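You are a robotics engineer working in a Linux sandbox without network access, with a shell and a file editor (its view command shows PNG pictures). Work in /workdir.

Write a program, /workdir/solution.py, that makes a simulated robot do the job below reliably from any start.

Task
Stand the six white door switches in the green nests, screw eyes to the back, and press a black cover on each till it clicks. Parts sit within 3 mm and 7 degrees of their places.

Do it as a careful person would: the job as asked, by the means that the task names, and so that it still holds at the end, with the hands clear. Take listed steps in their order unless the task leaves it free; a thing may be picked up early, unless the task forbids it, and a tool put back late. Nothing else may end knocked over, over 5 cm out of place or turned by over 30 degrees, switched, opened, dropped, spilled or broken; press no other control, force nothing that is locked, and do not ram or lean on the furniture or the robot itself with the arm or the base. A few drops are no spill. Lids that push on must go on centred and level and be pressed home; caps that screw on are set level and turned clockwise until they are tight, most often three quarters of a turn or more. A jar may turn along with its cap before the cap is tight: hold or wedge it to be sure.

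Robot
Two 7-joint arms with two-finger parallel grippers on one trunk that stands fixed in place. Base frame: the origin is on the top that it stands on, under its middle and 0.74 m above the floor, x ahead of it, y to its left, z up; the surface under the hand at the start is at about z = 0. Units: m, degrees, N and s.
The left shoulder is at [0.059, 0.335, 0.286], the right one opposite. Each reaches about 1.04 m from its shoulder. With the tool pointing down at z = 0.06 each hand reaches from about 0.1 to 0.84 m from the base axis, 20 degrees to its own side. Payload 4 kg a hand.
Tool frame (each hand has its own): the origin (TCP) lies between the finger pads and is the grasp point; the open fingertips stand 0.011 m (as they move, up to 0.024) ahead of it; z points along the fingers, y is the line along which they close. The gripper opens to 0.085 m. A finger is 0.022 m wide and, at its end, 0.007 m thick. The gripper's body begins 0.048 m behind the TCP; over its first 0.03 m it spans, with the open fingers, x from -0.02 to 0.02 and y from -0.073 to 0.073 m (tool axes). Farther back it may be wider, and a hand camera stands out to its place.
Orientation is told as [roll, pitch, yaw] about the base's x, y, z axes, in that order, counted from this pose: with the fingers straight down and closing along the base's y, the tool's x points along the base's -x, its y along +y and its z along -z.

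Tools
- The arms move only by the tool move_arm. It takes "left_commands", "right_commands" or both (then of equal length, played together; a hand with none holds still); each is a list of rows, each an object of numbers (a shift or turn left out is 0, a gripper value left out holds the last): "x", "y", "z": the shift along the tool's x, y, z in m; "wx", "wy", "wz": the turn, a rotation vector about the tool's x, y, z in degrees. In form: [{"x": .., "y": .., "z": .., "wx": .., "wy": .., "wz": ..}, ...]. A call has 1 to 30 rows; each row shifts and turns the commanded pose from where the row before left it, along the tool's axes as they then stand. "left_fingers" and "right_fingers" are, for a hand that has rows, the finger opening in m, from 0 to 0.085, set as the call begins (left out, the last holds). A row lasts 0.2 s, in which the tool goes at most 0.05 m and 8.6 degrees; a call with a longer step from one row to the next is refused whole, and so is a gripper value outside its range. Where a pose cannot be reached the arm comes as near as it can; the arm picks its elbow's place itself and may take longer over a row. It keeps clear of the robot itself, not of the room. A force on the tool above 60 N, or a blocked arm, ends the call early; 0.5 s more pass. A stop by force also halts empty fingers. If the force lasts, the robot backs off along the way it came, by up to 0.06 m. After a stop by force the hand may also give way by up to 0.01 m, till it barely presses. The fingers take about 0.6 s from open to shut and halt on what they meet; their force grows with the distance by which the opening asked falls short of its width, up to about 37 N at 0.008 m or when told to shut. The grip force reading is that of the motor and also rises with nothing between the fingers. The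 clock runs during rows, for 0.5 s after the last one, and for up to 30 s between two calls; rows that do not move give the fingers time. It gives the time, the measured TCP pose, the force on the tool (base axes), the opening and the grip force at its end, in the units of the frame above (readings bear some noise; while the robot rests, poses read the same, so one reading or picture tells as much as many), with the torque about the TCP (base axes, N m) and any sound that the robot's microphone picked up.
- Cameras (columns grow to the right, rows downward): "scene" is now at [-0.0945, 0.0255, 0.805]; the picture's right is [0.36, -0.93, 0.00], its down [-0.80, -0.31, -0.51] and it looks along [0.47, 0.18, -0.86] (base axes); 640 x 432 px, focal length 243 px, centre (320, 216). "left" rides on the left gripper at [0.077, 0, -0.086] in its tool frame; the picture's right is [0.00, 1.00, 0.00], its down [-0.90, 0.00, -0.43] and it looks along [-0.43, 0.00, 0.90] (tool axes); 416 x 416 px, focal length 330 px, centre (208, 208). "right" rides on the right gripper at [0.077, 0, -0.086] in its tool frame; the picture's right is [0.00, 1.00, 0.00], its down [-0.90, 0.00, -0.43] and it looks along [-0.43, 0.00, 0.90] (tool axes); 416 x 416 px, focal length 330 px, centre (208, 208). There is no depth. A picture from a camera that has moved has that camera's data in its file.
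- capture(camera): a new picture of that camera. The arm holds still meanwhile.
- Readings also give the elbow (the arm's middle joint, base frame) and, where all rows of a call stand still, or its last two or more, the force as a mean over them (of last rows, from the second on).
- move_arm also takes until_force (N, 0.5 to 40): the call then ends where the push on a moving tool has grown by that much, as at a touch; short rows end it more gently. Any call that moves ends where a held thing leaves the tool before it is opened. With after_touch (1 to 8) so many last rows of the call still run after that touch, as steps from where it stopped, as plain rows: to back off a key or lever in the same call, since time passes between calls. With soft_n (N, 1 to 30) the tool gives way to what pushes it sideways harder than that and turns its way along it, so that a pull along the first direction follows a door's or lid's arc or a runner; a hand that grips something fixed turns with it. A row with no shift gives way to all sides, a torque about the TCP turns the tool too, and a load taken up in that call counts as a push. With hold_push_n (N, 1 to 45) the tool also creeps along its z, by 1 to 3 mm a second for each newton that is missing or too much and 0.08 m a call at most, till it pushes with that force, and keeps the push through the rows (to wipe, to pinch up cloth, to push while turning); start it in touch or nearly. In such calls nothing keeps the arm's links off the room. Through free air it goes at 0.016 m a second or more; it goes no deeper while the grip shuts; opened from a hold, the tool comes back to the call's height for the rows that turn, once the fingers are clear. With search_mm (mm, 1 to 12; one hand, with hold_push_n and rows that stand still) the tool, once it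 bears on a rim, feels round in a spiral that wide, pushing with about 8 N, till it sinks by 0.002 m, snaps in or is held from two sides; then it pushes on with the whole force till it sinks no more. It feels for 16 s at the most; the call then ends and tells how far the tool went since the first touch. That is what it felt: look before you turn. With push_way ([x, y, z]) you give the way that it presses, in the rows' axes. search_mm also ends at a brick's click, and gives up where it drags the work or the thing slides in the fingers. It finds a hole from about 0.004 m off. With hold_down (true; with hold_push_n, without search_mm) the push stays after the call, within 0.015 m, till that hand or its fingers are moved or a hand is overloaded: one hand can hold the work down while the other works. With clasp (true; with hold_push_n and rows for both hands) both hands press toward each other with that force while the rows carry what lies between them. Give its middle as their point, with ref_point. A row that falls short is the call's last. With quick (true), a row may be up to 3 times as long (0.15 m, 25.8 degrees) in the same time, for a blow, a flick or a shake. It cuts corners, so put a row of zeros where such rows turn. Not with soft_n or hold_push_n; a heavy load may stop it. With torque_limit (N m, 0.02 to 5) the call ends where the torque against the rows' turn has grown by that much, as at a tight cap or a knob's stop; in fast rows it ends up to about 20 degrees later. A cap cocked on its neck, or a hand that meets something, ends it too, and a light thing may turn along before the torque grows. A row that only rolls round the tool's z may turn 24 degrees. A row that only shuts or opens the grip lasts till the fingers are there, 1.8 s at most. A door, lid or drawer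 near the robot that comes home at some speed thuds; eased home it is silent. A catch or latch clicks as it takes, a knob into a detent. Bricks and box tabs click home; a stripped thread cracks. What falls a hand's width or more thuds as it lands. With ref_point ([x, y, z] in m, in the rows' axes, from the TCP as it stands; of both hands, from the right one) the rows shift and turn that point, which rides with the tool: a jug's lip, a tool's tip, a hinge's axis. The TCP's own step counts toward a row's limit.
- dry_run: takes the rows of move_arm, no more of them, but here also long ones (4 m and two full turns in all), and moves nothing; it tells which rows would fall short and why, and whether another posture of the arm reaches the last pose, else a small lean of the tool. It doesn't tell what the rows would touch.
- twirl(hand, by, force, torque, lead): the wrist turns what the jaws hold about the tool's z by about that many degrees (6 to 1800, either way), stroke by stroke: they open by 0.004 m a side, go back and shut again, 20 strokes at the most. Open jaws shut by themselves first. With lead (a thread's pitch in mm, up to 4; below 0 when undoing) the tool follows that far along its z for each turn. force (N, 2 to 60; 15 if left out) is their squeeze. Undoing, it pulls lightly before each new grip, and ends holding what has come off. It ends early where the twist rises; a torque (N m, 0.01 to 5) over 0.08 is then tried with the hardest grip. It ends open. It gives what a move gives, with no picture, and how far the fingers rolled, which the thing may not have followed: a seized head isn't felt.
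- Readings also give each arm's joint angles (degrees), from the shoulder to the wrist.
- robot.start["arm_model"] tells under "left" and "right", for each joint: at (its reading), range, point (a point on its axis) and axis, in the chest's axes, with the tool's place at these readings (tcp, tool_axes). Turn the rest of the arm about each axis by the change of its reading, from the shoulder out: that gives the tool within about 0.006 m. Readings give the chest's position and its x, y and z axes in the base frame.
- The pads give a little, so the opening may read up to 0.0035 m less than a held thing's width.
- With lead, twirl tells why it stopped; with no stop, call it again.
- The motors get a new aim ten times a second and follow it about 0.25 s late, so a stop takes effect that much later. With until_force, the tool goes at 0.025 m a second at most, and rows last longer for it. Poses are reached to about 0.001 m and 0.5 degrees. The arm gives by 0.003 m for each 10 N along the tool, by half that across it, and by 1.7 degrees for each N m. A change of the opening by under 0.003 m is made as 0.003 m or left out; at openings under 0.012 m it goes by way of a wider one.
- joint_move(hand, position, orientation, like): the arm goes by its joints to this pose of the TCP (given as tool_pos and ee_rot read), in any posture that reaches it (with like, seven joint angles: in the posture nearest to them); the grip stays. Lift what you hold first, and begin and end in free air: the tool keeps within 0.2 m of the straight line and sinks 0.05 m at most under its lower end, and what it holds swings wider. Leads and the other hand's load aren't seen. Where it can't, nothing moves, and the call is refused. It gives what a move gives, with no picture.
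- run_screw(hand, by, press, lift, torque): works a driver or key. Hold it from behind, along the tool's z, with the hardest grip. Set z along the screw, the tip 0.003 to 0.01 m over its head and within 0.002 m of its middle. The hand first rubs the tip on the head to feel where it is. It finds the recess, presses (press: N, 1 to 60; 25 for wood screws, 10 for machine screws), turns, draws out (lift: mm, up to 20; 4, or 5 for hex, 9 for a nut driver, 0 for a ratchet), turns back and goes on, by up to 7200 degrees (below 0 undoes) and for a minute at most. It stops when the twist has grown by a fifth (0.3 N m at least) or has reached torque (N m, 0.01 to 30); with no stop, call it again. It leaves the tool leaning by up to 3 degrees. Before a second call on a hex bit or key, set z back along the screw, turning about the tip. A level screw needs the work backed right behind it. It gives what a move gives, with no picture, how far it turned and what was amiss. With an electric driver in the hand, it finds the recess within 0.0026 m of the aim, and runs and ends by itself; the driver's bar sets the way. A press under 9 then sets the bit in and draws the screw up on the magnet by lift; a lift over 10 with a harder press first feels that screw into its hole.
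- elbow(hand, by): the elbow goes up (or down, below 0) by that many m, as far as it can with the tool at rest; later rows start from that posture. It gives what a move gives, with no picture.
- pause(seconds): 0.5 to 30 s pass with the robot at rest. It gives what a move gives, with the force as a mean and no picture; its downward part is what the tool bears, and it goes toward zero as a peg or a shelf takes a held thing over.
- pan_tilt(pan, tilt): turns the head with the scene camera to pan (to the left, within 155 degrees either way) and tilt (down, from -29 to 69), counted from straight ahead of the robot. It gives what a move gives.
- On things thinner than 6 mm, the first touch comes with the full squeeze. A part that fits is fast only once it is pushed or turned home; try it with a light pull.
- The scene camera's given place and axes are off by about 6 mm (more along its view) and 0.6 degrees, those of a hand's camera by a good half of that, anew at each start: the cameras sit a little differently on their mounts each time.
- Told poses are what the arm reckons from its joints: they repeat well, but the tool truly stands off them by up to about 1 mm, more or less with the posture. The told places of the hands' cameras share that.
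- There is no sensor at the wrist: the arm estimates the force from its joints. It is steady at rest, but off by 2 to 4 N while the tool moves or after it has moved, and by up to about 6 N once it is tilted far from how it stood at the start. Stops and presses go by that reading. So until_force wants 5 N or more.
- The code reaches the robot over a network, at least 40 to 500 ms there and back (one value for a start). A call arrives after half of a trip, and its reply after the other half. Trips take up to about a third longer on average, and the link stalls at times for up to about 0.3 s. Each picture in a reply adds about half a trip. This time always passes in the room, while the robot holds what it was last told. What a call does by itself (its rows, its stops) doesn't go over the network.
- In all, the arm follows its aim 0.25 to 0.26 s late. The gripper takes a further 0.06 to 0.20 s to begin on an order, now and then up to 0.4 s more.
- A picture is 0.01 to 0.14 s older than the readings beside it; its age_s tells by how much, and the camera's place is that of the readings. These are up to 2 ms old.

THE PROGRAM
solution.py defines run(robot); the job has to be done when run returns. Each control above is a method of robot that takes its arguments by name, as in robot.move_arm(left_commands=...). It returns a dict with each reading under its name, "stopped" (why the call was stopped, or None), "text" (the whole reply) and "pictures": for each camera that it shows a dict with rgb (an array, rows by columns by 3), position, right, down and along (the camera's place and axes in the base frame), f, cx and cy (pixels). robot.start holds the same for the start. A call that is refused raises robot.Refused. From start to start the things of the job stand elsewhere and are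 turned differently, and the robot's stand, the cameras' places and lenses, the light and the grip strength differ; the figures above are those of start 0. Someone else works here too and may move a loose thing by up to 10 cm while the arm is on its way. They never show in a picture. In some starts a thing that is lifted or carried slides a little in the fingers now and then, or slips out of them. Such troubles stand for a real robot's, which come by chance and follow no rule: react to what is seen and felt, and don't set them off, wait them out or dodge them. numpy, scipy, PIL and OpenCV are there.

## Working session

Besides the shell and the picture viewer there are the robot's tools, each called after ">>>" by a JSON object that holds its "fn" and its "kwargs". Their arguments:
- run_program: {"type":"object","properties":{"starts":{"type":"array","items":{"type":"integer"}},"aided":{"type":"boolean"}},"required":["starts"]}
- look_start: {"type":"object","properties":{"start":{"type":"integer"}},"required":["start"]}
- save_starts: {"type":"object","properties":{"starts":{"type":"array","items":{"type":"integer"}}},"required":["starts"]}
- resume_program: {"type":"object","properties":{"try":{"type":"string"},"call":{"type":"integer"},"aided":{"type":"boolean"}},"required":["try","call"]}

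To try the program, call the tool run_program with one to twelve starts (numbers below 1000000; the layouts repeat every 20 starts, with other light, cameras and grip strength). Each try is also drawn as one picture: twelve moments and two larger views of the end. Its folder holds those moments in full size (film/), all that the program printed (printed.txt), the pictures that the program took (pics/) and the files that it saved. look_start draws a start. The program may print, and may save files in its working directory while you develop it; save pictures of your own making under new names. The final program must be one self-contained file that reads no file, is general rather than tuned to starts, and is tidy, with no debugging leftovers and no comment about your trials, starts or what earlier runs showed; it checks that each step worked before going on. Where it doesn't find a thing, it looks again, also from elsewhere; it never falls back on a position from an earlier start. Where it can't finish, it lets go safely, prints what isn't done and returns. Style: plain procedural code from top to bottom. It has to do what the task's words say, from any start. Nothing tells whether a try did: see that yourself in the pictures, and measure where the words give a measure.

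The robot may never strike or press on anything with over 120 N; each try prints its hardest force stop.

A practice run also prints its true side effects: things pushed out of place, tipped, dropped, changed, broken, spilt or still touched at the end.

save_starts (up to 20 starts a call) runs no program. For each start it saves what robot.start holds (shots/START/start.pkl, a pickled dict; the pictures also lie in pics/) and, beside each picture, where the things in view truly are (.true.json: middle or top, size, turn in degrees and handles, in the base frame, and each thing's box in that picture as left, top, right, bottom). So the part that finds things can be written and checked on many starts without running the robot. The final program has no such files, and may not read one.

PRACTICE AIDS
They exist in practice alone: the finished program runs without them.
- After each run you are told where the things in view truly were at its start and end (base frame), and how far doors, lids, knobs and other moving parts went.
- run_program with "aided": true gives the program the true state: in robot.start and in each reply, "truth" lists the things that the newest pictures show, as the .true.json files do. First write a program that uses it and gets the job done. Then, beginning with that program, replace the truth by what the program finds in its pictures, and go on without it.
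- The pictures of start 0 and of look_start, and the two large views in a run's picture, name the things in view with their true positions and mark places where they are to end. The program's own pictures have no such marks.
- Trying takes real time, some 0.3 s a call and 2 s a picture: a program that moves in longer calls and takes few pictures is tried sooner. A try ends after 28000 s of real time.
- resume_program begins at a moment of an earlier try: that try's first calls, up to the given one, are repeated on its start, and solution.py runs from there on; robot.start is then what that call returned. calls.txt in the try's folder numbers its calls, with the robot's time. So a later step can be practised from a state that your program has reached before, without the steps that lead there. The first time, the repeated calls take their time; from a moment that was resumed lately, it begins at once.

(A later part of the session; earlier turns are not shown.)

>>> {"fn": "run_program", "kwargs": {"starts": [0]}}

```text
start 0: the program ran to its end; ended at 101 s after 64 calls; force stops 0; side effects: none; picture: runs/004_start0/film.png
truly, at the start (base frame, m): white door switch middle [0.242, -0.011, 0.008], turned 13.0 degrees; white door switch middle [0.242, -0.076, 0.008], turned 1.0 degrees; white door switch middle [0.322, -0.013, 0.008], turned -20.0 degrees; white door switch middle [0.322, -0.076, 0.008], turned -4.0 degrees; white door switch middle [0.402, -0.013, 0.008], turned -20.0 degrees; white door switch middle [0.402, -0.076, 0.008], turned 7.0 degrees; black switch cover middle [0.402, 0.386, 0.008], turned -137.0 degrees; black switch cover middle [0.221, 0.388, 0.008], turned 145.0 degrees; black switch cover middle [0.32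, 0.422, 0.008], turned 117.0 degrees; black switch cover middle [0.381, 0.287, 0.008], turned 33.0 degrees; black switch cover middle [0.211, 0.242, 0.008], turned -86.0 degrees; black switch cover middle [0.149, 0.305, 0.008], turned 71.0 degrees; fifth switch plunger middle [0.405, -0.014, 0.031], slid to 0.0 (shut 0.0, open 0.008); third switch plunger middle [0.325, -0.014, 0.031], slid to 0.0 (shut 0.0, open 0.008); sixth switch plunger middle [0.406, -0.075, 0.031], slid to 0.0 (shut 0.0, open 0.008); fourth switch plunger middle [0.326, -0.076, 0.031], slid to 0.0 (shut 0.0, open 0.008)
truly, at the end (base frame, m): white door switch middle [0.242, -0.011, 0.008], turned 13.0 degrees; white door switch middle [0.289, 0.184, 0.024], turned 0.0 degrees; white door switch middle [0.322, -0.076, 0.008], turned -4.0 degrees; black switch cover middle [0.402, 0.386, 0.008], turned -137.0 degrees; black switch cover middle [0.221, 0.388, 0.008], turned 145.0 degrees; black switch cover middle [0.32, 0.422, 0.008], turned 117.0 degrees; black switch cover middle [0.289, 0.184, 0.041], turned 0.0 degrees; black switch cover middle [0.211, 0.242, 0.008], turned -86.0 degrees; black switch cover middle [0.149, 0.305, 0.008], turned 71.0 degrees; fourth cover tip middle [0.275, 0.184, 0.051], slid to 0.0 (shut 0.0, open 0.004); fifth cover tip middle [0.21, 0.255, 0.018], slid to 0.0 (shut 0.0, open 0.004); sixth cover tip middle [0.145, 0.292, 0.018], slid to 0.0 (shut 0.0, open 0.004); third cover tip middle [0.327, 0.41, 0.018], slid to 0.0 (shut 0.0, open 0.004); second cover tip middle [0.232, 0.38, 0.018], slid to 0.0 (shut 0.0, open 0.004); yellow slider middle [0.388, -0.24, 0.008], turned -100.0 degrees; white terminal base middle [0.333, -0.265, 0.014], turned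 -82.0 degrees
truly, parts that move: fifth switch plunger slides from 0 (shut) to 8 (open) mm: 0 at the start, 0 to 0 on the way, 0 at the end; third switch plunger slides from 0 (shut) to 8 (open) mm: 0 at the start, 0 to 0 on the way, 0 at the end; sixth switch plunger slides from 0 (shut) to 8 (open) mm: 0 at the start, 0 to 0 on the way, 0 at the end; fourth switch plunger slides from 0 (shut) to 8 (open) mm: 0 at the start, 0 to 0 on the way, 0 at the end; second switch plunger slides from 0 (shut) to 8 (open) mm: 0 at the start, 0 to 0 on the way, 0 at the end; first switch plunger slides from 0 (shut) to 8 (open) mm: 0 at the start, 0 to 0 on the way, 0 at the end; first cover tip slides from 0 (shut) to 4 (open) mm: 0 at the start, 0 to 0 on the way, 0 at the end; fifth cover tip slides from 0 (shut) to 4 (open) mm: 0 at the start, 0 to 0 on the way, 0 at the end
z': 0.001} 3 {} -> [0.2861, 0.1833, 0.0584] [0.0, 0.2, 0.1] F [-1.5, 0.4, 17.5] [0.14, 0.17, -0.07] w 0.0226 36.8 None 70.6 {}
raw {'z': 0.001} 3 {} -> [0.2858, 0.1832, 0.0574] [-0.1, 0.2, 0.1] F [-1.3, -0.5, 18.5] [-0.06, 0.19, -0.02] w 0.0226 36.7 None 72.1 {'heard': 'snap'}
raw {'z': 0.001} 3 {} -> [0.2858, 0.1831, 0.0574] [0.0, 0.1, 0.1] F [-1.3, 0.8, 21.0] [-0.01, 0.2, 0.0] w 0.0226 36.3 None 73.6 {}
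raw {'z': 0.001} 3 {} -> [0.2857, 0.1831, 0.0574] [-0.1, 0.1, 0.1] F [-1.2, -0.3, 23.5] [-0.05, 0.22, -0.02] w 0.0226 36.8 None 75.1 {}
t: 75.1
left_tool_pos: [0.2857, 0.1831, 0.0574]
left_ee_rot: [-0.1, 0.1, 0.1]
left_contact_force: [-1.2, -0.3, 23.5]
left_mean force: [-1.27, -0.27, 23.63]
left_ft_torque: [-0.05, 0.22, -0.02]
left_grip_width: 0.0226
left_grasp_force: 36.8
left_joint angles: [27.7, 25.2, -6.3, 137.9, 8.5, 17.3, 138.4]
left_elbow: [0.2211, 0.252, 0.667]
right_tool_pos: [0.3005, -0.1495, 0.2506]
right_ee_rot: [0.2, 0.0, 0.1]
right_contact_force: [0.8, 0.0, -0.7]
right_mean force: [0.75, -0.01, -0.62]
right_ft_torque: [0.01, 0.15, 0.05]
right_grip_width: 0.0326
right_grasp_force: 0.2
right_joint angles: [43.9, 2.8, 7.8, 114.9, -0.6, 62.2, 144.3]
right_elbow: [0.0791, -0.3192, 0.7061]
left joints allow a turn about the tool's z of: [110.0, -360.0]
chest position: [-0.0002, -0.0, 0.286]
chest axes: [[1.0, 0.0, 0.0002], [0.0, 1.0, 0.0001], [-0.0002, -0.0001, 1.0]]
head pan, tilt: [21.3, 59.4]
raw {'z': -0.006999999999999999} 1 {} -> [0.2856, 0.1834, 0.0575] [-0.1, 0.1, 0.1] F [1.2, -0.9, 3.9] [-0.13, 0.13, -0.04] w 0.0226 37.0 None 76.8 {}
raw {'x': 0} 1 {} -> [0.2854, 0.1839, 0.0563] [0.0, 0.2, -0.3] F [0.8, -1.2, -0.1] [0.15, 0.15, -0.01] w 0.0363 0.2 None 78.0 {}
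go left [0.2856 0.1838 0.0978] [0. 0. 0.] err [ 0.1 -0.   1.3] 0.46 F [-0.4, 0.3, -1.2] w 0.0363 0.0 None [] 79.3
go left [0.2856 0.1838 0.0978] [ 0.  0. 80.] err [ 0.2 -0.   0.3] 0.22 F [-0.4, -0.5, -0.5] w 0.0851 0.0 None [] 83.1
go left [0.33 0.2  0.1 ] [ 0.  0. 90.] err [0.2 0.4 0.6] 0.22 F [-0.7, 0.5, -0.7] w 0.0363 0.1 None [] 85.0
go right [ 0.3  -0.08  0.2 ] [  0. -50.  90.] err [ 0.2 -0.5 -0.1] 0.2 F [0.3, 0.3, 0.2] w 0.0326 0.1 None [] 90.1
go left [0.33 0.2  0.1 ] [0. 0. 0.] err [-0.3  0.2  0.6] 0.32 F [-0.5, -0.3, 0.1] w 0.0363 0.0 None [] 94.1
go left [0.35 0.5  0.33] [ 0.  0. 50.] err [-2.4  1.1  1.4] 0.54 F [-0.3, -0.1, -0.4] w 0.0847 0.0 None [] 97.6
go right [0.22 0.1  0.16] [  0. -20. 120.] err [ 17.4 -41.4   9.1] 9.81 F [0.2, -1.4, -0.9] w 0.0326 0.1 None [] 99.7
```

```bash
cd /workdir; ls; cat lib0.py; cat geo.py; cat shapes.py
```

```text
geo.py
lib0.py
pics
runs
sf2.py
sf3.py
sf4.py
shapefit.py
shapes.py
sheet.py
shots
solution.py
start0
t1.py
tri.py
v
zoom.py
import math, pickle
import numpy as np, cv2
from scipy.spatial.transform import Rotation as Rot
R0 = np.diag([-1.0, 1.0, -1.0])
def rot_of(rpy): return Rot.from_euler('xyz', rpy, degrees=True).as_matrix() @ R0
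def rpy_of(R): return Rot.from_matrix(R @ R0).as_euler('xyz', degrees=True)
S = {}
def init(robot):
    S['robot']=robot; S['last']=robot.start; S['n']=0; S['log']=[]
    for h in ('left','right'):
        S[h]=(np.array(robot.start[h+'_tool_pos']), rot_of(robot.start[h+'_ee_rot']))
def pose(h):
    r=S['last']; return np.array(r[h+'_tool_pos']), rot_of(r[h+'_ee_rot'])
def rows_to(p0,Ra,p1,Rb,step=0.04,turn=8.0):
    rv=Rot.from_matrix(Ra.T@Rb).as_rotvec()
    n=max(1,int(math.ceil(np.linalg.norm(p1-p0)/step)),int(math.ceil(np.degrees(np.linalg.norm(rv))/turn)))
    rows=[];R=Ra.copy()
    for i in range(n):
        d=R.T@((p1-p0)/n); w=np.degrees(rv/n)
        rows.append(dict(x=d[0],y=d[1],z=d[2],wx=w[0],wy=w[1],wz=w[2]))
        R=R@Rot.from_rotvec(rv/n).as_matrix()
    return [{k:float(v) for k,v in r.items()} for r in rows]
def go(h,p,R,fingers=None,step=0.04,turn=8.0,frm=None,**kw):
    p0,Ra=pose(h) if frm is None else frm
    rows=rows_to(p0,Ra,np.array(p,float),R,step,turn)
    for i in range(0,len(rows),30):
        a={h+'_commands':rows[i:i+30]}
        if fingers is not None: a[h+'_fingers']=fingers
        r=S['robot'].move_arm(**a,**kw); S['last']=r
    pp,RR=pose(h)
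    print('go',h,np.round(p,4),np.round(rpy_of(R),1),'err',np.round((pp-p)*1000,1),round(np.degrees(Rot.from_matrix(R.T@RR).magnitude()),2),'F',r[h+'_contact_force'],'w',r[h+'_grip_width'],r[h+'_grasp_force'],r['stopped'],list(r.get('pictures',{})),r['t'])
    return r
def snap(cam,name):
    r=S['robot'].capture(camera=cam)
    pic=dict(r['pictures'][cam]); pic['truth']=r.get('truth')
    for k,v in r.items():
        if k.startswith(cam+'_'): pic[k[len(cam)+1:]]=v
    pickle.dump(pic,open(f'{name}.pkl','wb'))
    return pic
CAMP=np.array([0.077,0,-0.086]); CAMD=np.array([-0.4305,0,0.9026])
def view(h,target,R,dist,name,fingers=None):
    p=np.array(target)-R@(CAMP+CAMD*dist)
    go(h,p,R,fingers); return snap(h,name)
import math
import cv2
import numpy as np
from scipy.spatial.transform import Rotation

def turn(x=0.0, y=0.0, z=0.0):
    return Rotation.from_euler("xyz", [x, y, z], degrees=True).as_matrix()

def frame(place=(0, 0, 0), axes=None):
    T = np.eye(4)
    T[:3, 3] = place
    if axes is not None:
        T[:3, :3] = axes
    return T

def inv(T):
    return frame(-T[:3, :3].T @ T[:3, 3], T[:3, :3].T)

def apply(T, points):
    return np.asarray(points, float) @ T[:3, :3].T + T[:3, 3]

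def nudge(v):
    return frame(v[:3], Rotation.from_rotvec(v[3:], degrees=True).as_matrix())

def gap(A, B):
    D = inv(A) @ B
    return np.r_[D[:3, 3], Rotation.from_matrix(D[:3, :3]).as_rotvec(degrees=True)]

def rect(x0, x1, half):
    return np.array([[x0, -half], [x1, -half], [x1, half], [x0, half]], float)

def arc(x, y, r, a0=0, a1=345, n=24):
    a = np.radians(np.linspace(a0, a1, n))
    return np.c_[x + r * np.cos(a), y + r * np.sin(a)]

def ring(outline, z):
    return np.c_[outline, np.full(len(outline), float(z))]

def unit(v):
    return v / np.linalg.norm(v, axis=-1, keepdims=True)

def solid(outline, z0, z1, upper=None, show="bts", skip=None):
    lo, hi = ring(outline, z0), ring(outline if upper is None else upper, z1)
    side = unit(np.cross(np.roll(lo, -1, 0) - lo, hi - lo))
    up = np.array([0, 0, 1.0])
    edges = []
    for i in range(len(lo)):
        j = (i + 1) % len(lo)
        if "b" in show: edges.append((lo[i], lo[j], -up, side[i]))
        if "t" in show: edges.append((hi[i], hi[j], up, side[i]))
        if "s" in show: edges.append((lo[i], hi[i], side[i - 1], side[i]))
    if skip: edges=[e for e in edges if not skip(e[0],e[1])]
    planes = np.r_[np.c_[side, (side * lo).sum(1)], [[0, 0, 1, z1], [0, 0, -1, -z0]]]
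    return dict(edges=edges, planes=[planes], corners=[np.r_[lo, hi]])

def mark(outline, z):
    p, up = ring(outline, z), np.array([0, 0, 1.0])
    return dict(edges=[(p[i - 1], p[i], up, up * 0) for i in range(len(p))], planes=[], corners=[])

def moved(piece, T):
    R = T[:3, :3]
    return dict(edges=[(apply(T, a), apply(T, b), R @ m, R @ n) for a, b, m, n in piece["edges"]],
                planes=[np.c_[p[:, :3] @ R.T, p[:, 3] + p[:, :3] @ R.T @ T[:3, 3]] for p in piece["planes"]],
                corners=[apply(T, c) for c in piece["corners"]])

def model(pieces, spacing=1.0, counts=None):
    rows=[];cs=[]
    for k,(a, b, m, n) in enumerate(e for p in pieces for e in p["edges"]):
        c = max(1, int(round(np.linalg.norm(b - a) / spacing))) if counts is None else counts[k]
        cs.append(c)
        rows += [np.r_[a + (b - a) * (i + 0.5) / c, unit(b - a), m, n] for i in range(c)]
    rows = np.array(rows)
    return dict(at=rows[:, :3], way=rows[:, 3:6], n1=rows[:, 6:9], n2=rows[:, 9:], counts=cs,
                planes=[q for p in pieces for q in p["planes"]], corners=[c for p in pieces for c in p["corners"]])

def hidden(points, eye, planes):
    out = np.zeros(len(points), bool)
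    for p in planes:
        room = p[:, 3] - 0.1 - points @ p[:, :3].T
        rate = (eye - points) @ p[:, :3].T
        t = room / np.where(np.abs(rate) < 1e-9, 1e-9, rate)
        enter = np.where(rate < 0, t, -np.inf).max(1)
        leave = np.where(rate >= 0, t, np.inf).min(1)
        out |= (enter < leave) & (leave > 0) & (enter < 1)
    return out

def project(pic, q):
    return q[..., :2] / q[..., 2:] * pic["f"] + [pic["cx"] - 0.5, pic["cy"] - 0.5]

def visible(pic, shape, M, others=()):
    """M: model -> camera. others: (shape, model->camera)"""
    eye = inv(M)[:3, 3]
    look = unit(eye - shape["at"])
    a, b = (look * shape["n1"]).sum(1), (look * shape["n2"]).sum(1)
    sharp = (shape["n1"] * shape["n2"]).sum(1) < 0.8
    q = apply(M, shape["at"])
    uv = project(pic, q)
    h, w = pic["rgb"].shape[:2]
    ok = ((a * b < 0) | sharp & (np.maximum(a, b) > 0)) & (q[:, 2] > 20) & (uv > 4).all(1) & (uv < [w - 5, h - 5]).all(1)
    ok &= np.abs((look * shape["way"]).sum(1)) < 0.97
    i = np.flatnonzero(ok)
    i = i[~hidden(shape["at"][i], eye, shape["planes"])]
    for other, N in others:
        K = inv(N)
        i = i[~hidden(apply(K, q[i]), K[:3, 3], other["planes"])]
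    return i

def find_edges(pic, shape, M, i, reach):
    q = apply(M, shape["at"][i])
    uv = project(pic, q)
    t = unit(project(pic, q + 0.1 * shape["way"][i] @ M[:3, :3].T) - uv)
    n = np.c_[-t[:, 1], t[:, 0]]
    s = np.arange(-reach - 1.5, reach + 1.51, 0.5)
    prof = 0
    for k in (-1, 0, 1):
        g = (uv[:, None] + k * t[:, None] + s[None, :, None] * n[:, None]).astype(np.float32)
        prof = prof + cv2.remap(pic["img"], g[..., 0], g[..., 1], cv2.INTER_CUBIC, borderMode=cv2.BORDER_REPLICATE) / 3
    g = np.linalg.norm(prof[:, 3:] - prof[:, :-3], axis=2)
    s = (s[3:] + s[:-3]) / 2
    peak = (g[:, 1:-1] >= g[:, :-2]) & (g[:, 1:-1] > g[:, 2:])
    worth = np.sqrt(g[:, 1:-1]) * np.exp(-0.5 * (s[1:-1] / (0.7*reach)) ** 2) * peak
    k = worth.argmax(1) + 1
    r = np.arange(len(i))
    lo, mid, hi = g[r, k - 1], g[r, k], g[r, k + 1]
    off = s[k] + 0.25 * (lo - hi) / np.minimum(lo - 2 * mid + hi, -1e-6)
    weight = np.clip((mid - 3) / 12, 0, 1) * (worth.max(1) > 0)
    off=np.where(weight>0,off,0)
    return uv + off[:, None] * n, n, weight

def prep(p):
    p=dict(p)
    p['img']=cv2.GaussianBlur(p['rgb'].astype(np.float32),(0,0),0.5)
    U,_,V=np.linalg.svd(np.c_[p['right'],p['down'],p['along']])
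    p['cam']=frame(np.array(p['position'])*1000,U@V)
    return p

def draw(pic, items, sc=4, box=None, gamma=0.7, others=()):
    im=(255*(pic['rgb'][...,::-1]/255.)**gamma).astype(np.uint8)
    if box is None:
        uv=np.vstack([project(pic,apply(M,s['at'])) for s,M in items]); c=(uv.min(0)+uv.max(0))/2
        box=(int(c[0]-70),int(c[1]-70),int(c[0]+70),int(c[1]+70))
    im=cv2.copyMakeBorder(im,300,300,300,300,0)[box[1]+300:box[3]+300,box[0]+300:box[2]+300]
    im=cv2.resize(im,None,fx=sc,fy=sc,interpolation=cv2.INTER_CUBIC)
    for k,(s,M) in enumerate(items):
        i=visible(pic,s,M,list(others)+[o for j,o in enumerate(items) if j!=k])
        for u,v in (project(pic,apply(M,s['at'][i]))+0.5-box[:2])*sc-0.5:
            cv2.circle(im,(int(round(u)),int(round(v))),1,[(0,0,255),(0,255,255),(255,0,255)][k%3],-1)
    return im
def tile(ims,cols):
    ims=list(ims)
    while len(ims)%cols: ims.append(np.zeros_like(ims[0]))
    return np.vstack([np.hstack(ims[i:i+cols]) for i in range(0,len(ims),cols)])
from geo import *
FIX=dict(px=72.0,py=52.0,nx=16.8,ny=11.4,ix=13.0,iy=8.4,ztop=28.0,zlow=23.0,xlow=28.5,xpin=22.5,rpin=4.1,zpin=35.5,zpl=12.0,
         plx0=-68.0,plx1=80.0,ply=85.0)
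def fixture(g):
    P=[solid(rect(g['plx0'],g['plx1'],g['ply']),0,g['zpl'],show='ts')]
    for a in (-.5,.5):
        for b in (-1,0,1):
            T=frame((a*g['px'],b*g['py'],0))
            for p in [solid(rect(-g['nx'],g['nx'],g['ny']),g['zpl'],g['ztop'],skip=lambda p,q:p[0]>0 and q[0]>0 and min(p[2],q[2])<g['ztop']-1),
                      mark(rect(-g['ix'],g['ix'],g['iy']),g['ztop']),
                      solid(rect(g['nx'],g['xlow'],g['ny']),g['zpl'],g['zlow'],skip=lambda p,q:p[0]<g['nx']+1 and q[0]<g['nx']+1),
                      solid(arc(g['xpin'],0,g['rpin']),g['zlow'],g['zpin'],show='t')]:
                P.append(moved(p,T))
    return P
SW=dict(bx0=-10.8,bx1=10.8,by=6.8,xm=1.3,zn=8.2,zb=5.5,xb=3.8,zf0=24.0,zf1=26.0,fx0=-12.0,fy=8.6,xe=23.0,re=3.1,tx0=-10.5,tx1=9.7,ty=6.8,zt=27.0,xp=-3.8,rp=2.6,zp=38.0,fx1=32.0)
def switch(g):
    mid=lambda p,q: abs(p[0]-g['xm'])<.01 and abs(q[0]-g['xm'])<.01 and max(p[2],q[2])>20
    return [solid(rect(g['bx0'],g['xm'],g['by']),0,g['zf0'],show='bs',skip=mid),
      solid(rect(g['xm'],g['xm']+.02,g['by']),0,g['zb'],show='s',skip=lambda p,q:p[0]>g['xm']+.01),
      solid(rect(g['xb'],g['bx1'],g['by']),g['zb'],g['zf0'],show='bs',skip=lambda p,q:p[0]<g['xb']+1 and q[0]<g['xb']+1 and max(p[2],q[2])>20),
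      solid(rect(g['xm'],g['xb'],g['by']),g['zn'],g['zf0'],show=''),
      solid(np.r_[[[g['fx0'],-g['fy']]],arc(g['fx1']-g['fy'],0,g['fy'],-90,90,13),[[g['fx0'],g['fy']]]],g['zf0'],g['zf1']),
      mark(arc(g['xe'],0,g['re'],0,330,12),g['zf1']),
      solid(rect(g['tx0'],g['tx1'],g['ty']),g['zf1'],g['zt'],show='t'),
      solid(arc(g['xp'],0,g['rp'],0,337.5,16),g['zt'],g['zp'])]
CO=dict(x0=-24.5,x1=24.5,y=10.8,rc=4.0,z1=5.5,z2=7.0,xs=0.5,xh=13.5,rh=4.6,xb=-13.5,rb=10.2,zc=10.0,rt=5.6,zk=15.5,rtip=5.3,ztip=19.5)
def cover(g):
    r=g['rc']
    seam=lambda p,q: abs(p[0]-g['xs'])<.01 and abs(q[0]-g['xs'])<.01
    return [solid(np.r_[arc(g['x0']+r,g['y']-r,r,90,180,5),arc(g['x0']+r,r-g['y'],r,180,270,5),[[g['xs'],-g['y']],[g['xs'],g['y']]]],0,g['z1'],skip=seam),
      solid(np.r_[[[g['xs'],-g['y']]],arc(g['x1']-g['y'],0,g['y'],-90,90,13),[[g['xs'],g['y']]]],0,g['z2'],skip=lambda p,q:seam(p,q) and min(p[2],q[2])<1),
      mark(arc(g['xh'],0,g['rh']),g['z2']),
      solid(arc(g['xb'],0,g['rb']),g['zc'],g['zk'],arc(g['xb'],0,g['rt']),show='bs'),
      solid(arc(g['xb'],0,g['rtip']),g['zk'],g['ztip'],show='ts')]
PAD=dict(hx=11.0,zt=11.0,ln=37.5,r=3.0,t=7.4,ts=1.3,w=85.1)
def pads(g):
    out=[]
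    hx,zt,r=g['hx'],g['zt'],g['r']; z0=zt-g['ln']
    o=np.r_[[[-hx,z0],[hx,z0]],arc(hx-r,zt-r,r,0,90,4),arc(r-hx,zt-r,r,90,180,4)]
    T=frame(axes=turn(90))  # outline y -> tool z ; extrusion z -> -tool y
    w=g['w']/2
    for a,b in ((w,w+g['t']),(-w-g['t'],-w)):
        outer=a if a<0 else b
        out.append(moved(solid(o,a,b,skip=lambda p,q: (p[2]==outer==q[2] and min(p[0],q[0])<hx-.01) or (p[2]!=q[2] and p[0]<0)),T))
    return out
```

```bash
cd /workdir; cat solution.py | tail -90; cat runs/004_start0/printed.txt | cut -c1-260; ls runs/004_start0 runs/004_start0/pics
```

```text
    rv=Rot.from_matrix(Ra.T@Rb).as_rotvec()
    n=max(1,int(math.ceil(np.linalg.norm(p1-p0)/step)),int(math.ceil(np.degrees(np.linalg.norm(rv))/turn)))
    rows=[];R=Ra.copy()
    for i in range(n):
        d=R.T@((p1-p0)/n); w=np.degrees(rv/n)
        rows.append(dict(x=d[0],y=d[1],z=d[2],wx=w[0],wy=w[1],wz=w[2]))
        R=R@Rot.from_rotvec(rv/n).as_matrix()
    return [{k:float(v) for k,v in r.items()} for r in rows]
def go(h,p,R,fingers=None,step=0.04,turn=8.0,frm=None,**kw):
    p0,Ra=pose(h) if frm is None else frm
    rows=rows_to(p0,Ra,np.array(p,float),R,step,turn)
    for i in range(0,len(rows),30):
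        a={h+'_commands':rows[i:i+30]}
        if fingers is not None: a[h+'_fingers']=fingers
        r=S['robot'].move_arm(**a,**kw); S['last']=r
    pp,RR=pose(h)
    print('go',h,np.round(p,4),np.round(rpy_of(R),1),'err',np.round((pp-p)*1000,1),round(np.degrees(Rot.from_matrix(R.T@RR).magnitude()),2),'F',r[h+'_contact_force'],'w',r[h+'_grip_width'],r[h+'_grasp_force'],r['stopped'],list(r.get('pictures',{})),r['t'])
    return r
def snap(cam,name):
    r=S['robot'].capture(camera=cam)
    pic=dict(r['pictures'][cam]); pic['truth']=r.get('truth')
    for k,v in r.items():
        if k.startswith(cam+'_'): pic[k[len(cam)+1:]]=v
    pickle.dump(pic,open(f'{name}.pkl','wb'))
    return pic
CAMP=np.array([0.077,0,-0.086]); CAMD=np.array([-0.4305,0,0.9026])
def view(h,target,R,dist,name,fingers=None):
    p=np.array(target)-R@(CAMP+CAMD*dist)
    go(h,p,R,fingers); return snap(h,name)
AIM={}
def raw(h,rows,f=None,**kw):
    a={h+'_commands':rows}
    if f is not None: a[h+'_fingers']=f
    r=S['robot'].move_arm(**a,**kw); S['last']=r
    print('raw',rows[0],len(rows),kw,'->',r[h+'_tool_pos'],r[h+'_ee_rot'],'F',r[h+'_contact_force'],r[h+'_ft_torque'],'w',r[h+'_grip_width'],r[h+'_grasp_force'],r['stopped'],r['t'],extra(r))
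    return r
def extra(r):
    return {k:v for k,v in r.items() if not k.startswith(('left','right','chest','head')) and k not in('t','stopped','text','pictures','truth')}
def to(h,p,R,f=None,**kw):
    r=go(h,p,R,f,frm=AIM.get(h),**kw); AIM[h]=(np.array(p,float),R)
    if r['stopped']: AIM[h]=pose(h)
    if extra(r): print(extra(r))
    return r
def run(robot):
    init(robot)
    h='right'
    to(h,[0.3,-0.05,0.12],rot_of([0,0,0]))
    Rs=Rot.from_euler('xyz',[0,43.08,0.64],degrees=True).as_matrix(); o=np.array([226.37,-75.9,3.1])+Rs@[-0.65,0,0]
    th=15
    Rg=rot_of([0,-th,0]); tip=np.array([1,0,17.8+11*math.sin(math.radians(th))]); pg=tip-Rg@[0,0,24]
    P=(o+Rs@pg)/1000; R=Rs@Rg
    to(h,P-R@[0,0,0.04],R,0.04)
    to(h,P,R,step=0.02)
    raw(h,[dict(x=0)],0.0)
    to(h,P+[0,0,0.05],R,step=0.02); snap(h,'g3')
    N=np.array([316.2-37,130.2+54,9.7])
    P=(N+pg)/1000
    to(h,P+[0,0,0.045],Rg)
    to(h,P+[0,0,0.020],Rg); snap(h,'g5')
    r=to(h,P+[0,0,-0.003],Rg,step=0.005,until_force=8)
    raw(h,[dict(x=0)],0.032)
    to(h,P+[0,0,0.07],Rg); snap(h,'g8')
    to(h,[0.3,-0.15,0.25],rot_of([0,0,0]))
    h='left'
    to(h,[0.33,0.42,0.27],rot_of([0,0,0]))
    for y in (-90,-180,-270): r=to(h,[0.33,0.35,0.22],rot_of([0,0,y]))
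    R=rot_of([0,0,33.3]); gx=-3
    P=np.array([380.9,287.1,24.8])/1000+R@[-gx/1000,0,0]
    to(h,P+[0,0,0.04],R,0.036); snap(h,'c0')
    to(h,P,R,step=0.02); snap(h,'c1')
    raw(h,[dict(x=0)],0.0); snap(h,'c2')
    to(h,P+[0,0,0.07],R); snap(h,'c3')
    R=rot_of([0,0,0]); P=np.array([316.6-37+9.0+gx,129.8+54,24.8+33])/1000
    to(h,P+[0,0,0.04],R); snap(h,'c4')
    to(h,P+[0,0,0.018],R); snap(h,'c5')
    to(h,P+[0,0,0.008],R); snap(h,'c6')
    for i in range(16): 
        r=raw(h,[dict(z=0.001),dict(x=0),dict(x=0)])
        if r['left_contact_force'][2]>32: break
    snap(h,'c7'); print(r['text'])
    raw(h,[dict(z=-0.001*i+0.008)])
    raw(h,[dict(x=0)],0.036); AIM.pop(h)
    to(h,P+[0,0,0.04],R); snap(h,'c8')
    to(h,P+[0,0,0.04],rot_of([0,0,80]),0.085); snap(h,'c9')
    to(h,[0.33,0.2,0.1],rot_of([0,0,90]),0.036)
    to('right',[0.3,-0.08,0.20],rot_of([0,-50,90])); snap('right','h0')
    to(h,[0.33,0.2,0.1],rot_of([0,0,0]),0.036); snap('right','h1')
    to(h,[0.35,0.5,0.33],rot_of([0,0,50]),0.085)
    to('right',[0.22,0.1,0.16],rot_of([0,-20,120])); snap('right','h2')
    snap('scene','s0')
go right [ 0.3  -0.05  0.12] [0. 0. 0.] err [-0.4 -0.6  0.1] 0.0 F [0.5, -0.6, 0.5] w 0.0851 0.0 None [] 1.7
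go right [ 0.2709 -0.0754  0.0744] [-0.  28.1  0.6] err [ 0.1 -0.2  0.2] 0.44 F [-0.5, 0.4, -1.0] w 0.0403 0.0 None [] 3.7
go right [ 0.252  -0.0756  0.0391] [-0.  28.1  0.6] err [-1.   0.   0.1] 0.15 F [0.4, 1.3, -1.0] w 0.0403 0.1 None [] 5.0
raw {'x': 0} 1 {} -> [0.2513, -0.0757, 0.0395] [0.0, 28.1, 0.6] F [0.6, 1.4, -0.6] [-0.08, 0.14, 0.16] w 0.0178 36.6 None 6.5 {}
go right [ 0.252  -0.0756  0.0891] [-0.  28.1  0.6] err [-0.4 -0.1  0.2] 0.04 F [0.3, 0.4, -2.8] w 0.0178 37.3 None [] 8.1
go right [0.274  0.1842 0.0985] [  0. -15.   0.] err [ 0.5 -1.1 -0.6] 0.22 F [1.3, 0.1, 1.1] w 0.0178 36.6 None [] 11.7
go right [0.274  0.1842 0.0735] [  0. -15.   0.] err [0.3 0.  0.9] 0.22 F [1.1, 0.5, -0.2] w 0.0178 37.0 None [] 13.6
go right [0.274  0.1842 0.0505] [  0. -15.   0.] err [-0.4  0.4  2.5] 0.2 F [0.1, 0.5, 3.6] w 0.0178 36.5 None [] 16.1
raw {'x': 0} 1 {} -> [0.2736, 0.1845, 0.0507] [0.1, -15.0, -0.1] F [0.7, 0.7, 0.3] [-0.03, 0.17, 0.09] w 0.0326 0.2 None 17.4 {}
go right [0.274  0.1842 0.1235] [  0. -15.   0.] err [-0.7  0.1 -0. ] 0.2 F [1.3, 1.5, 0.5] w 0.0326 0.1 None [] 19.5
go right [ 0.3  -0.15  0.25] [0. 0. 0.] err [0.5 0.5 0.7] 0.22 F [0.7, 0.0, -0.7] w 0.0326 0.0 None [] 23.6
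go left [0.33 0.42 0.27] [0. 0. 0.] err [-0.7 -0.2  0.1] 0.1 F [1.0, 0.5, -0.1] w 0.0851 0.0 None [] 25.9
go left [0.33 0.35 0.22] [  0.   0. -90.] err [-0.7 -0.3 -1. ] 0.14 F [-1.0, 0.5, -0.9] w 0.0851 0.0 None [] 29.1
go left [0.33 0.35 0.22] [   0.    0. -180.] err [ 0.1 -0.4 -0.6] 0.22 F [-0.9, 0.0, -1.2] w 0.0851 0.0 None [] 32.5
go left [0.33 0.35 0.22] [ 0.  0. 90.] err [0.4 0.  0.1] 0.25 F [-0.7, 0.1, -0.9] w 0.0851 0.2 None [] 35.8
go left [0.3784 0.2855 0.0648] [ 0.   0.  33.3] err [-0.3 -0.3 -0.3] 0.22 F [-0.5, 0.1, -0.4] w 0.0363 0.0 None [] 38.3
go left [0.3784 0.2855 0.0248] [ 0.   0.  33.3] err [ 0.2 -0.1  0. ] 0.25 F [-0.8, 0.6, -0.6] w 0.0363 0.0 None [] 40.3
raw {'x': 0} 1 {} -> [0.3783, 0.2851, 0.0249] [-0.2, 0.2, 33.4] F [-0.6, 0.4, 0.4] [-0.14, -0.08, 0.0] w 0.0226 37.2 None 42.4 {}
go left [0.3784 0.2855 0.0948] [ 0.   0.  33.3] err [-0.7 -0.1  0.3] 0.3 F [0.4, 0.3, -0.1] w 0.0226 37.0 None [] 44.4
go left [0.2856 0.1838 0.0978] [0. 0. 0.] err [-0.7 -0.1 -0.1] 0.14 F [-0.5, 0.6, -1.5] w 0.0226 36.5 None [] 46.9
go left [0.2856 0.1838 0.0758] [0. 0. 0.] err [ 0.2  0.2 -0.1] 0.28 F [-0.2, 0.0, -0.1] w 0.0226 36.8 None [] 48.6
go left [0.2856 0.1838 0.0658] [0. 0. 0.] err [-0.4 -0.6 -0.2] 0.22 F [-0.5, 0.8, -0.3] w 0.0226 36.8 None [] 50.4
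raw {'z': 0.001} 3 {} -> [0.2854, 0.1833, 0.065] [0.0, 0.1, 0.1] F [0.6, 0.4, -0.1] [-0.1, 0.14, 0.04] w 0.0226 37.0 None 52.5 {}
raw {'z': 0.001} 3 {} -> [0.2852, 0.1832, 0.0639] [0.0, 0.1, 0.1] F [0.0, -0.2, 0.6] [0.01, 0.0, 0.19] w 0.0226 36.6 None 54.0 {}
raw {'z': 0.001} 3 {} -> [0.2854, 0.1832, 0.0629] [0.0, 0.1, 0.1] F [1.0, 0.2, 0.6] [-0.02, 0.12, 0.07] w 0.0226 37.5 None 55.5 {}
raw {'z': 0.001} 3 {} -> [0.2855, 0.1832, 0.0617] [0.0, 0.1, 0.1] F [1.0, 0.1, 0.2] [-0.06, 0.14, 0.08] w 0.0226 36.6 None 57.0 {}
raw {'z': 0.001} 3 {} -> [0.2855, 0.1832, 0.0609] [0.0, 0.1, 0.1] F [0.9, 0.0, 0.4] [-0.1, 0.16, 0.11] w 0.0226 36.2 None 58.5 {}
raw {'z': 0.001} 3 {} -> [0.2857, 0.1832, 0.0608] [0.0, 0.1, 0.2] F [0.8, 0.1, 2.8] [-0.09, 0.13, 0.11] w 0.0226 36.9 None 60.0 {}
raw {'z': 0.001} 3 {} -> [0.2859, 0.1833, 0.0606] [0.1, 0.0, 0.2] F [0.3, 0.4, 5.6] [-0.06, 0.11, 0.12] w 0.0226 36.8 None 61.5 {}
raw {'z': 0.001} 3 {} -> [0.2858, 0.1833, 0.0588] [0.0, 0.2, 0.1] F [-0.5, -0.3, 4.6] [0.0, 0.05, -0.04] w 0.0226 36.9 None 63.0 {}
raw {'z': 0.001} 3 {} -> [0.2858, 0.1835, 0.0588] [-0.1, 0.1, 0.1] F [-0.2, -0.8, 6.4] [-0.04, 0.04, -0.02] w 0.0226 36.3 None 64.5 {}
raw {'z': 0.001} 3 {} -> [0.2859, 0.1834, 0.0587] [0.0, 0.2, 0.1] F [-0.7, 0.4, 9.5] [0.02, 0.07, -0.04] w 0.0226 36.6 None 66.0 {}
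raw {'z': 0.001} 3 {} -> [0.286, 0.1835, 0.0586] [-0.1, 0.1, 0.1] F [-0.7, -0.6, 12.0] [-0.02, 0.07, -0.03] w 0.0226 37.3 None 67.5 {}
raw {'z': 0.001} 3 {} -> [0.286, 0.1835, 0.0585] [-0.1, 0.1, 0.1] F [-1.2, -0.5, 14.9] [-0.02, 0.11, -0.05] w 0.0226 37.2 None 69.0 {}
raw {'z': 0.001} 3 {} -> [0.2861, 0.1833, 0.0584] [0.0, 0.2, 0.1] F [-1.5, 0.4, 17.5] [0.14, 0.17, -0.07] w 0.0226 36.8 None 70.6 {}
raw {'z': 0.001} 3 {} -> [0.2858, 0.1832, 0.0574] [-0.1, 0.2, 0.1] F [-1.3, -0.5, 18.5] [-0.06, 0.19, -0.02] w 0.0226 36.7 None 72.1 {'heard': 'snap'}
raw {'z': 0.001} 3 {} -> [0.2858, 0.1831, 0.0574] [0.0, 0.1, 0.1] F [-1.3, 0.8, 21.0] [-0.01, 0.2, 0.0] w 0.0226 36.3 None 73.6 {}
raw {'z': 0.001} 3 {} -> [0.2857, 0.1831, 0.0574] [-0.1, 0.1, 0.1] F [-1.2, -0.3, 23.5] [-0.05, 0.22, -0.02] w 0.0226 36.8 None 75.1 {}
t: 75.1
left_tool_pos: [0.2857, 0.1831, 0.0574]
left_ee_rot: [-0.1, 0.1, 0.1]
left_contact_force: [-1.2, -0.3, 23.5]
left_mean force: [-1.27, -0.27, 23.63]
left_ft_torque: [-0.05, 0.22, -0.02]
left_grip_width: 0.0226
left_grasp_force: 36.8
left_joint angles: [27.7, 25.2, -6.3, 137.9, 8.5, 17.3, 138.4]
left_elbow: [0.2211, 0.252, 0.667]
right_tool_pos: [0.3005, -0.1495, 0.2506]
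right_ee_rot: [0.2, 0.0, 0.1]
right_contact_force: [0.8, 0.0, -0.7]
right_mean force: [0.75, -0.01, -0.62]
right_ft_torque: [0.01, 0.15, 0.05]
right_grip_width: 0.0326
right_grasp_force: 0.2
right_joint angles: [43.9, 2.8, 7.8, 114.9, -0.6, 62.2, 144.3]
right_elbow: [0.0791, -0.3192, 0.7061]
left joints allow a turn about the tool's z of: [110.0, -360.0]
chest position: [-0.0002, -0.0, 0.286]
chest axes: [[1.0, 0.0, 0.0002], [0.0, 1.0, 0.0001], [-0.0002, -0.0001, 1.0]]
head pan, tilt: [21.3, 59.4]
raw {'z': -0.006999999999999999} 1 {} -> [0.2856, 0.1834, 0.0575] [-0.1, 0.1, 0.1] F [1.2, -0.9, 3.9] [-0.13, 0.13, -0.04] w 0.0226 37.0 None 76.8 {}
raw {'x': 0} 1 {} -> [0.2854, 0.1839, 0.0563] [0.0, 0.2, -0.3] F [0.8, -1.2, -0.1] [0.15, 0.15, -0.01] w 0.0363 0.2 None 78.0 {}
go left [0.2856 0.1838 0.0978] [0. 0. 0.] err [ 0.1 -0.   1.3] 0.46 F [-0.4, 0.3, -1.2] w 0.0363 0.0 None [] 79.3
go left [0.2856 0.1838 0.0978] [ 0.  0. 80.] err [ 0.2 -0.   0.3] 0.22 F [-0.4, -0.5, -0.5] w 0.0851 0.0 None [] 83.1
go left [0.33 0.2  0.1 ] [ 0.  0. 90.] err [0.2 0.4 0.6] 0.22 F [-0.7, 0.5, -0.7] w 0.0363 0.1 None [] 85.0
go right [ 0.3  -0.08  0.2 ] [  0. -50.  90.] err [ 0.2 -0.5 -0.1] 0.2 F [0.3, 0.3, 0.2] w 0.0326 0.1 None [] 90.1
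go left [0.33 0.2  0.1 ] [0. 0. 0.] err [-0.3  0.2  0.6] 0.32 F [-0.5, -0.3, 0.1] w 0.0363 0.0 None [] 94.1
go left [0.35 0.5  0.33] [ 0.  0. 50.] err [-2.4  1.1  1.4] 0.54 F [-0.3, -0.1, -0.4] w 0.0847 0.0 None [] 97.6
go right [0.22 0.1  0.16] [  0. -20. 120.] err [ 17.4 -41.4   9.1] 9.81 F [0.2, -1.4, -0.9] w 0.0326 0.1 None [] 99.7
runs/004_start0:
c0.pkl
c1.pkl
c2.pkl
c3.pkl
c4.pkl
c5.pkl
c6.pkl
c7.pkl
c8.pkl
c9.pkl
calls.txt
film
film.png
g3.pkl
g5.pkl
g8.pkl
h0.pkl
h1.pkl
h2.pkl
pics
printed.txt
s0.pkl
solution.py

runs/004_start0/pics:
000_left.json
000_left.png
000_right.json
000_right.png
000_scene.json
000_scene.png
007_right.json
007_right.png
011_right.json
011_right.png
016_right.json
016_right.png
026_left.json
026_left.png
028_left.json
028_left.png
031_left.json
031_left.png
033_left.json
033_left.png
035_left.json
035_left.png
038_left.json
038_left.png
040_left.json
040_left.png
061_left.json
061_left.png
066_left.json
066_left.png
069_left.json
069_left.png
073_right.json
073_right.png
075_right.json
075_right.png
079_right.json
079_right.png
080_scene.json
080_scene.png
```

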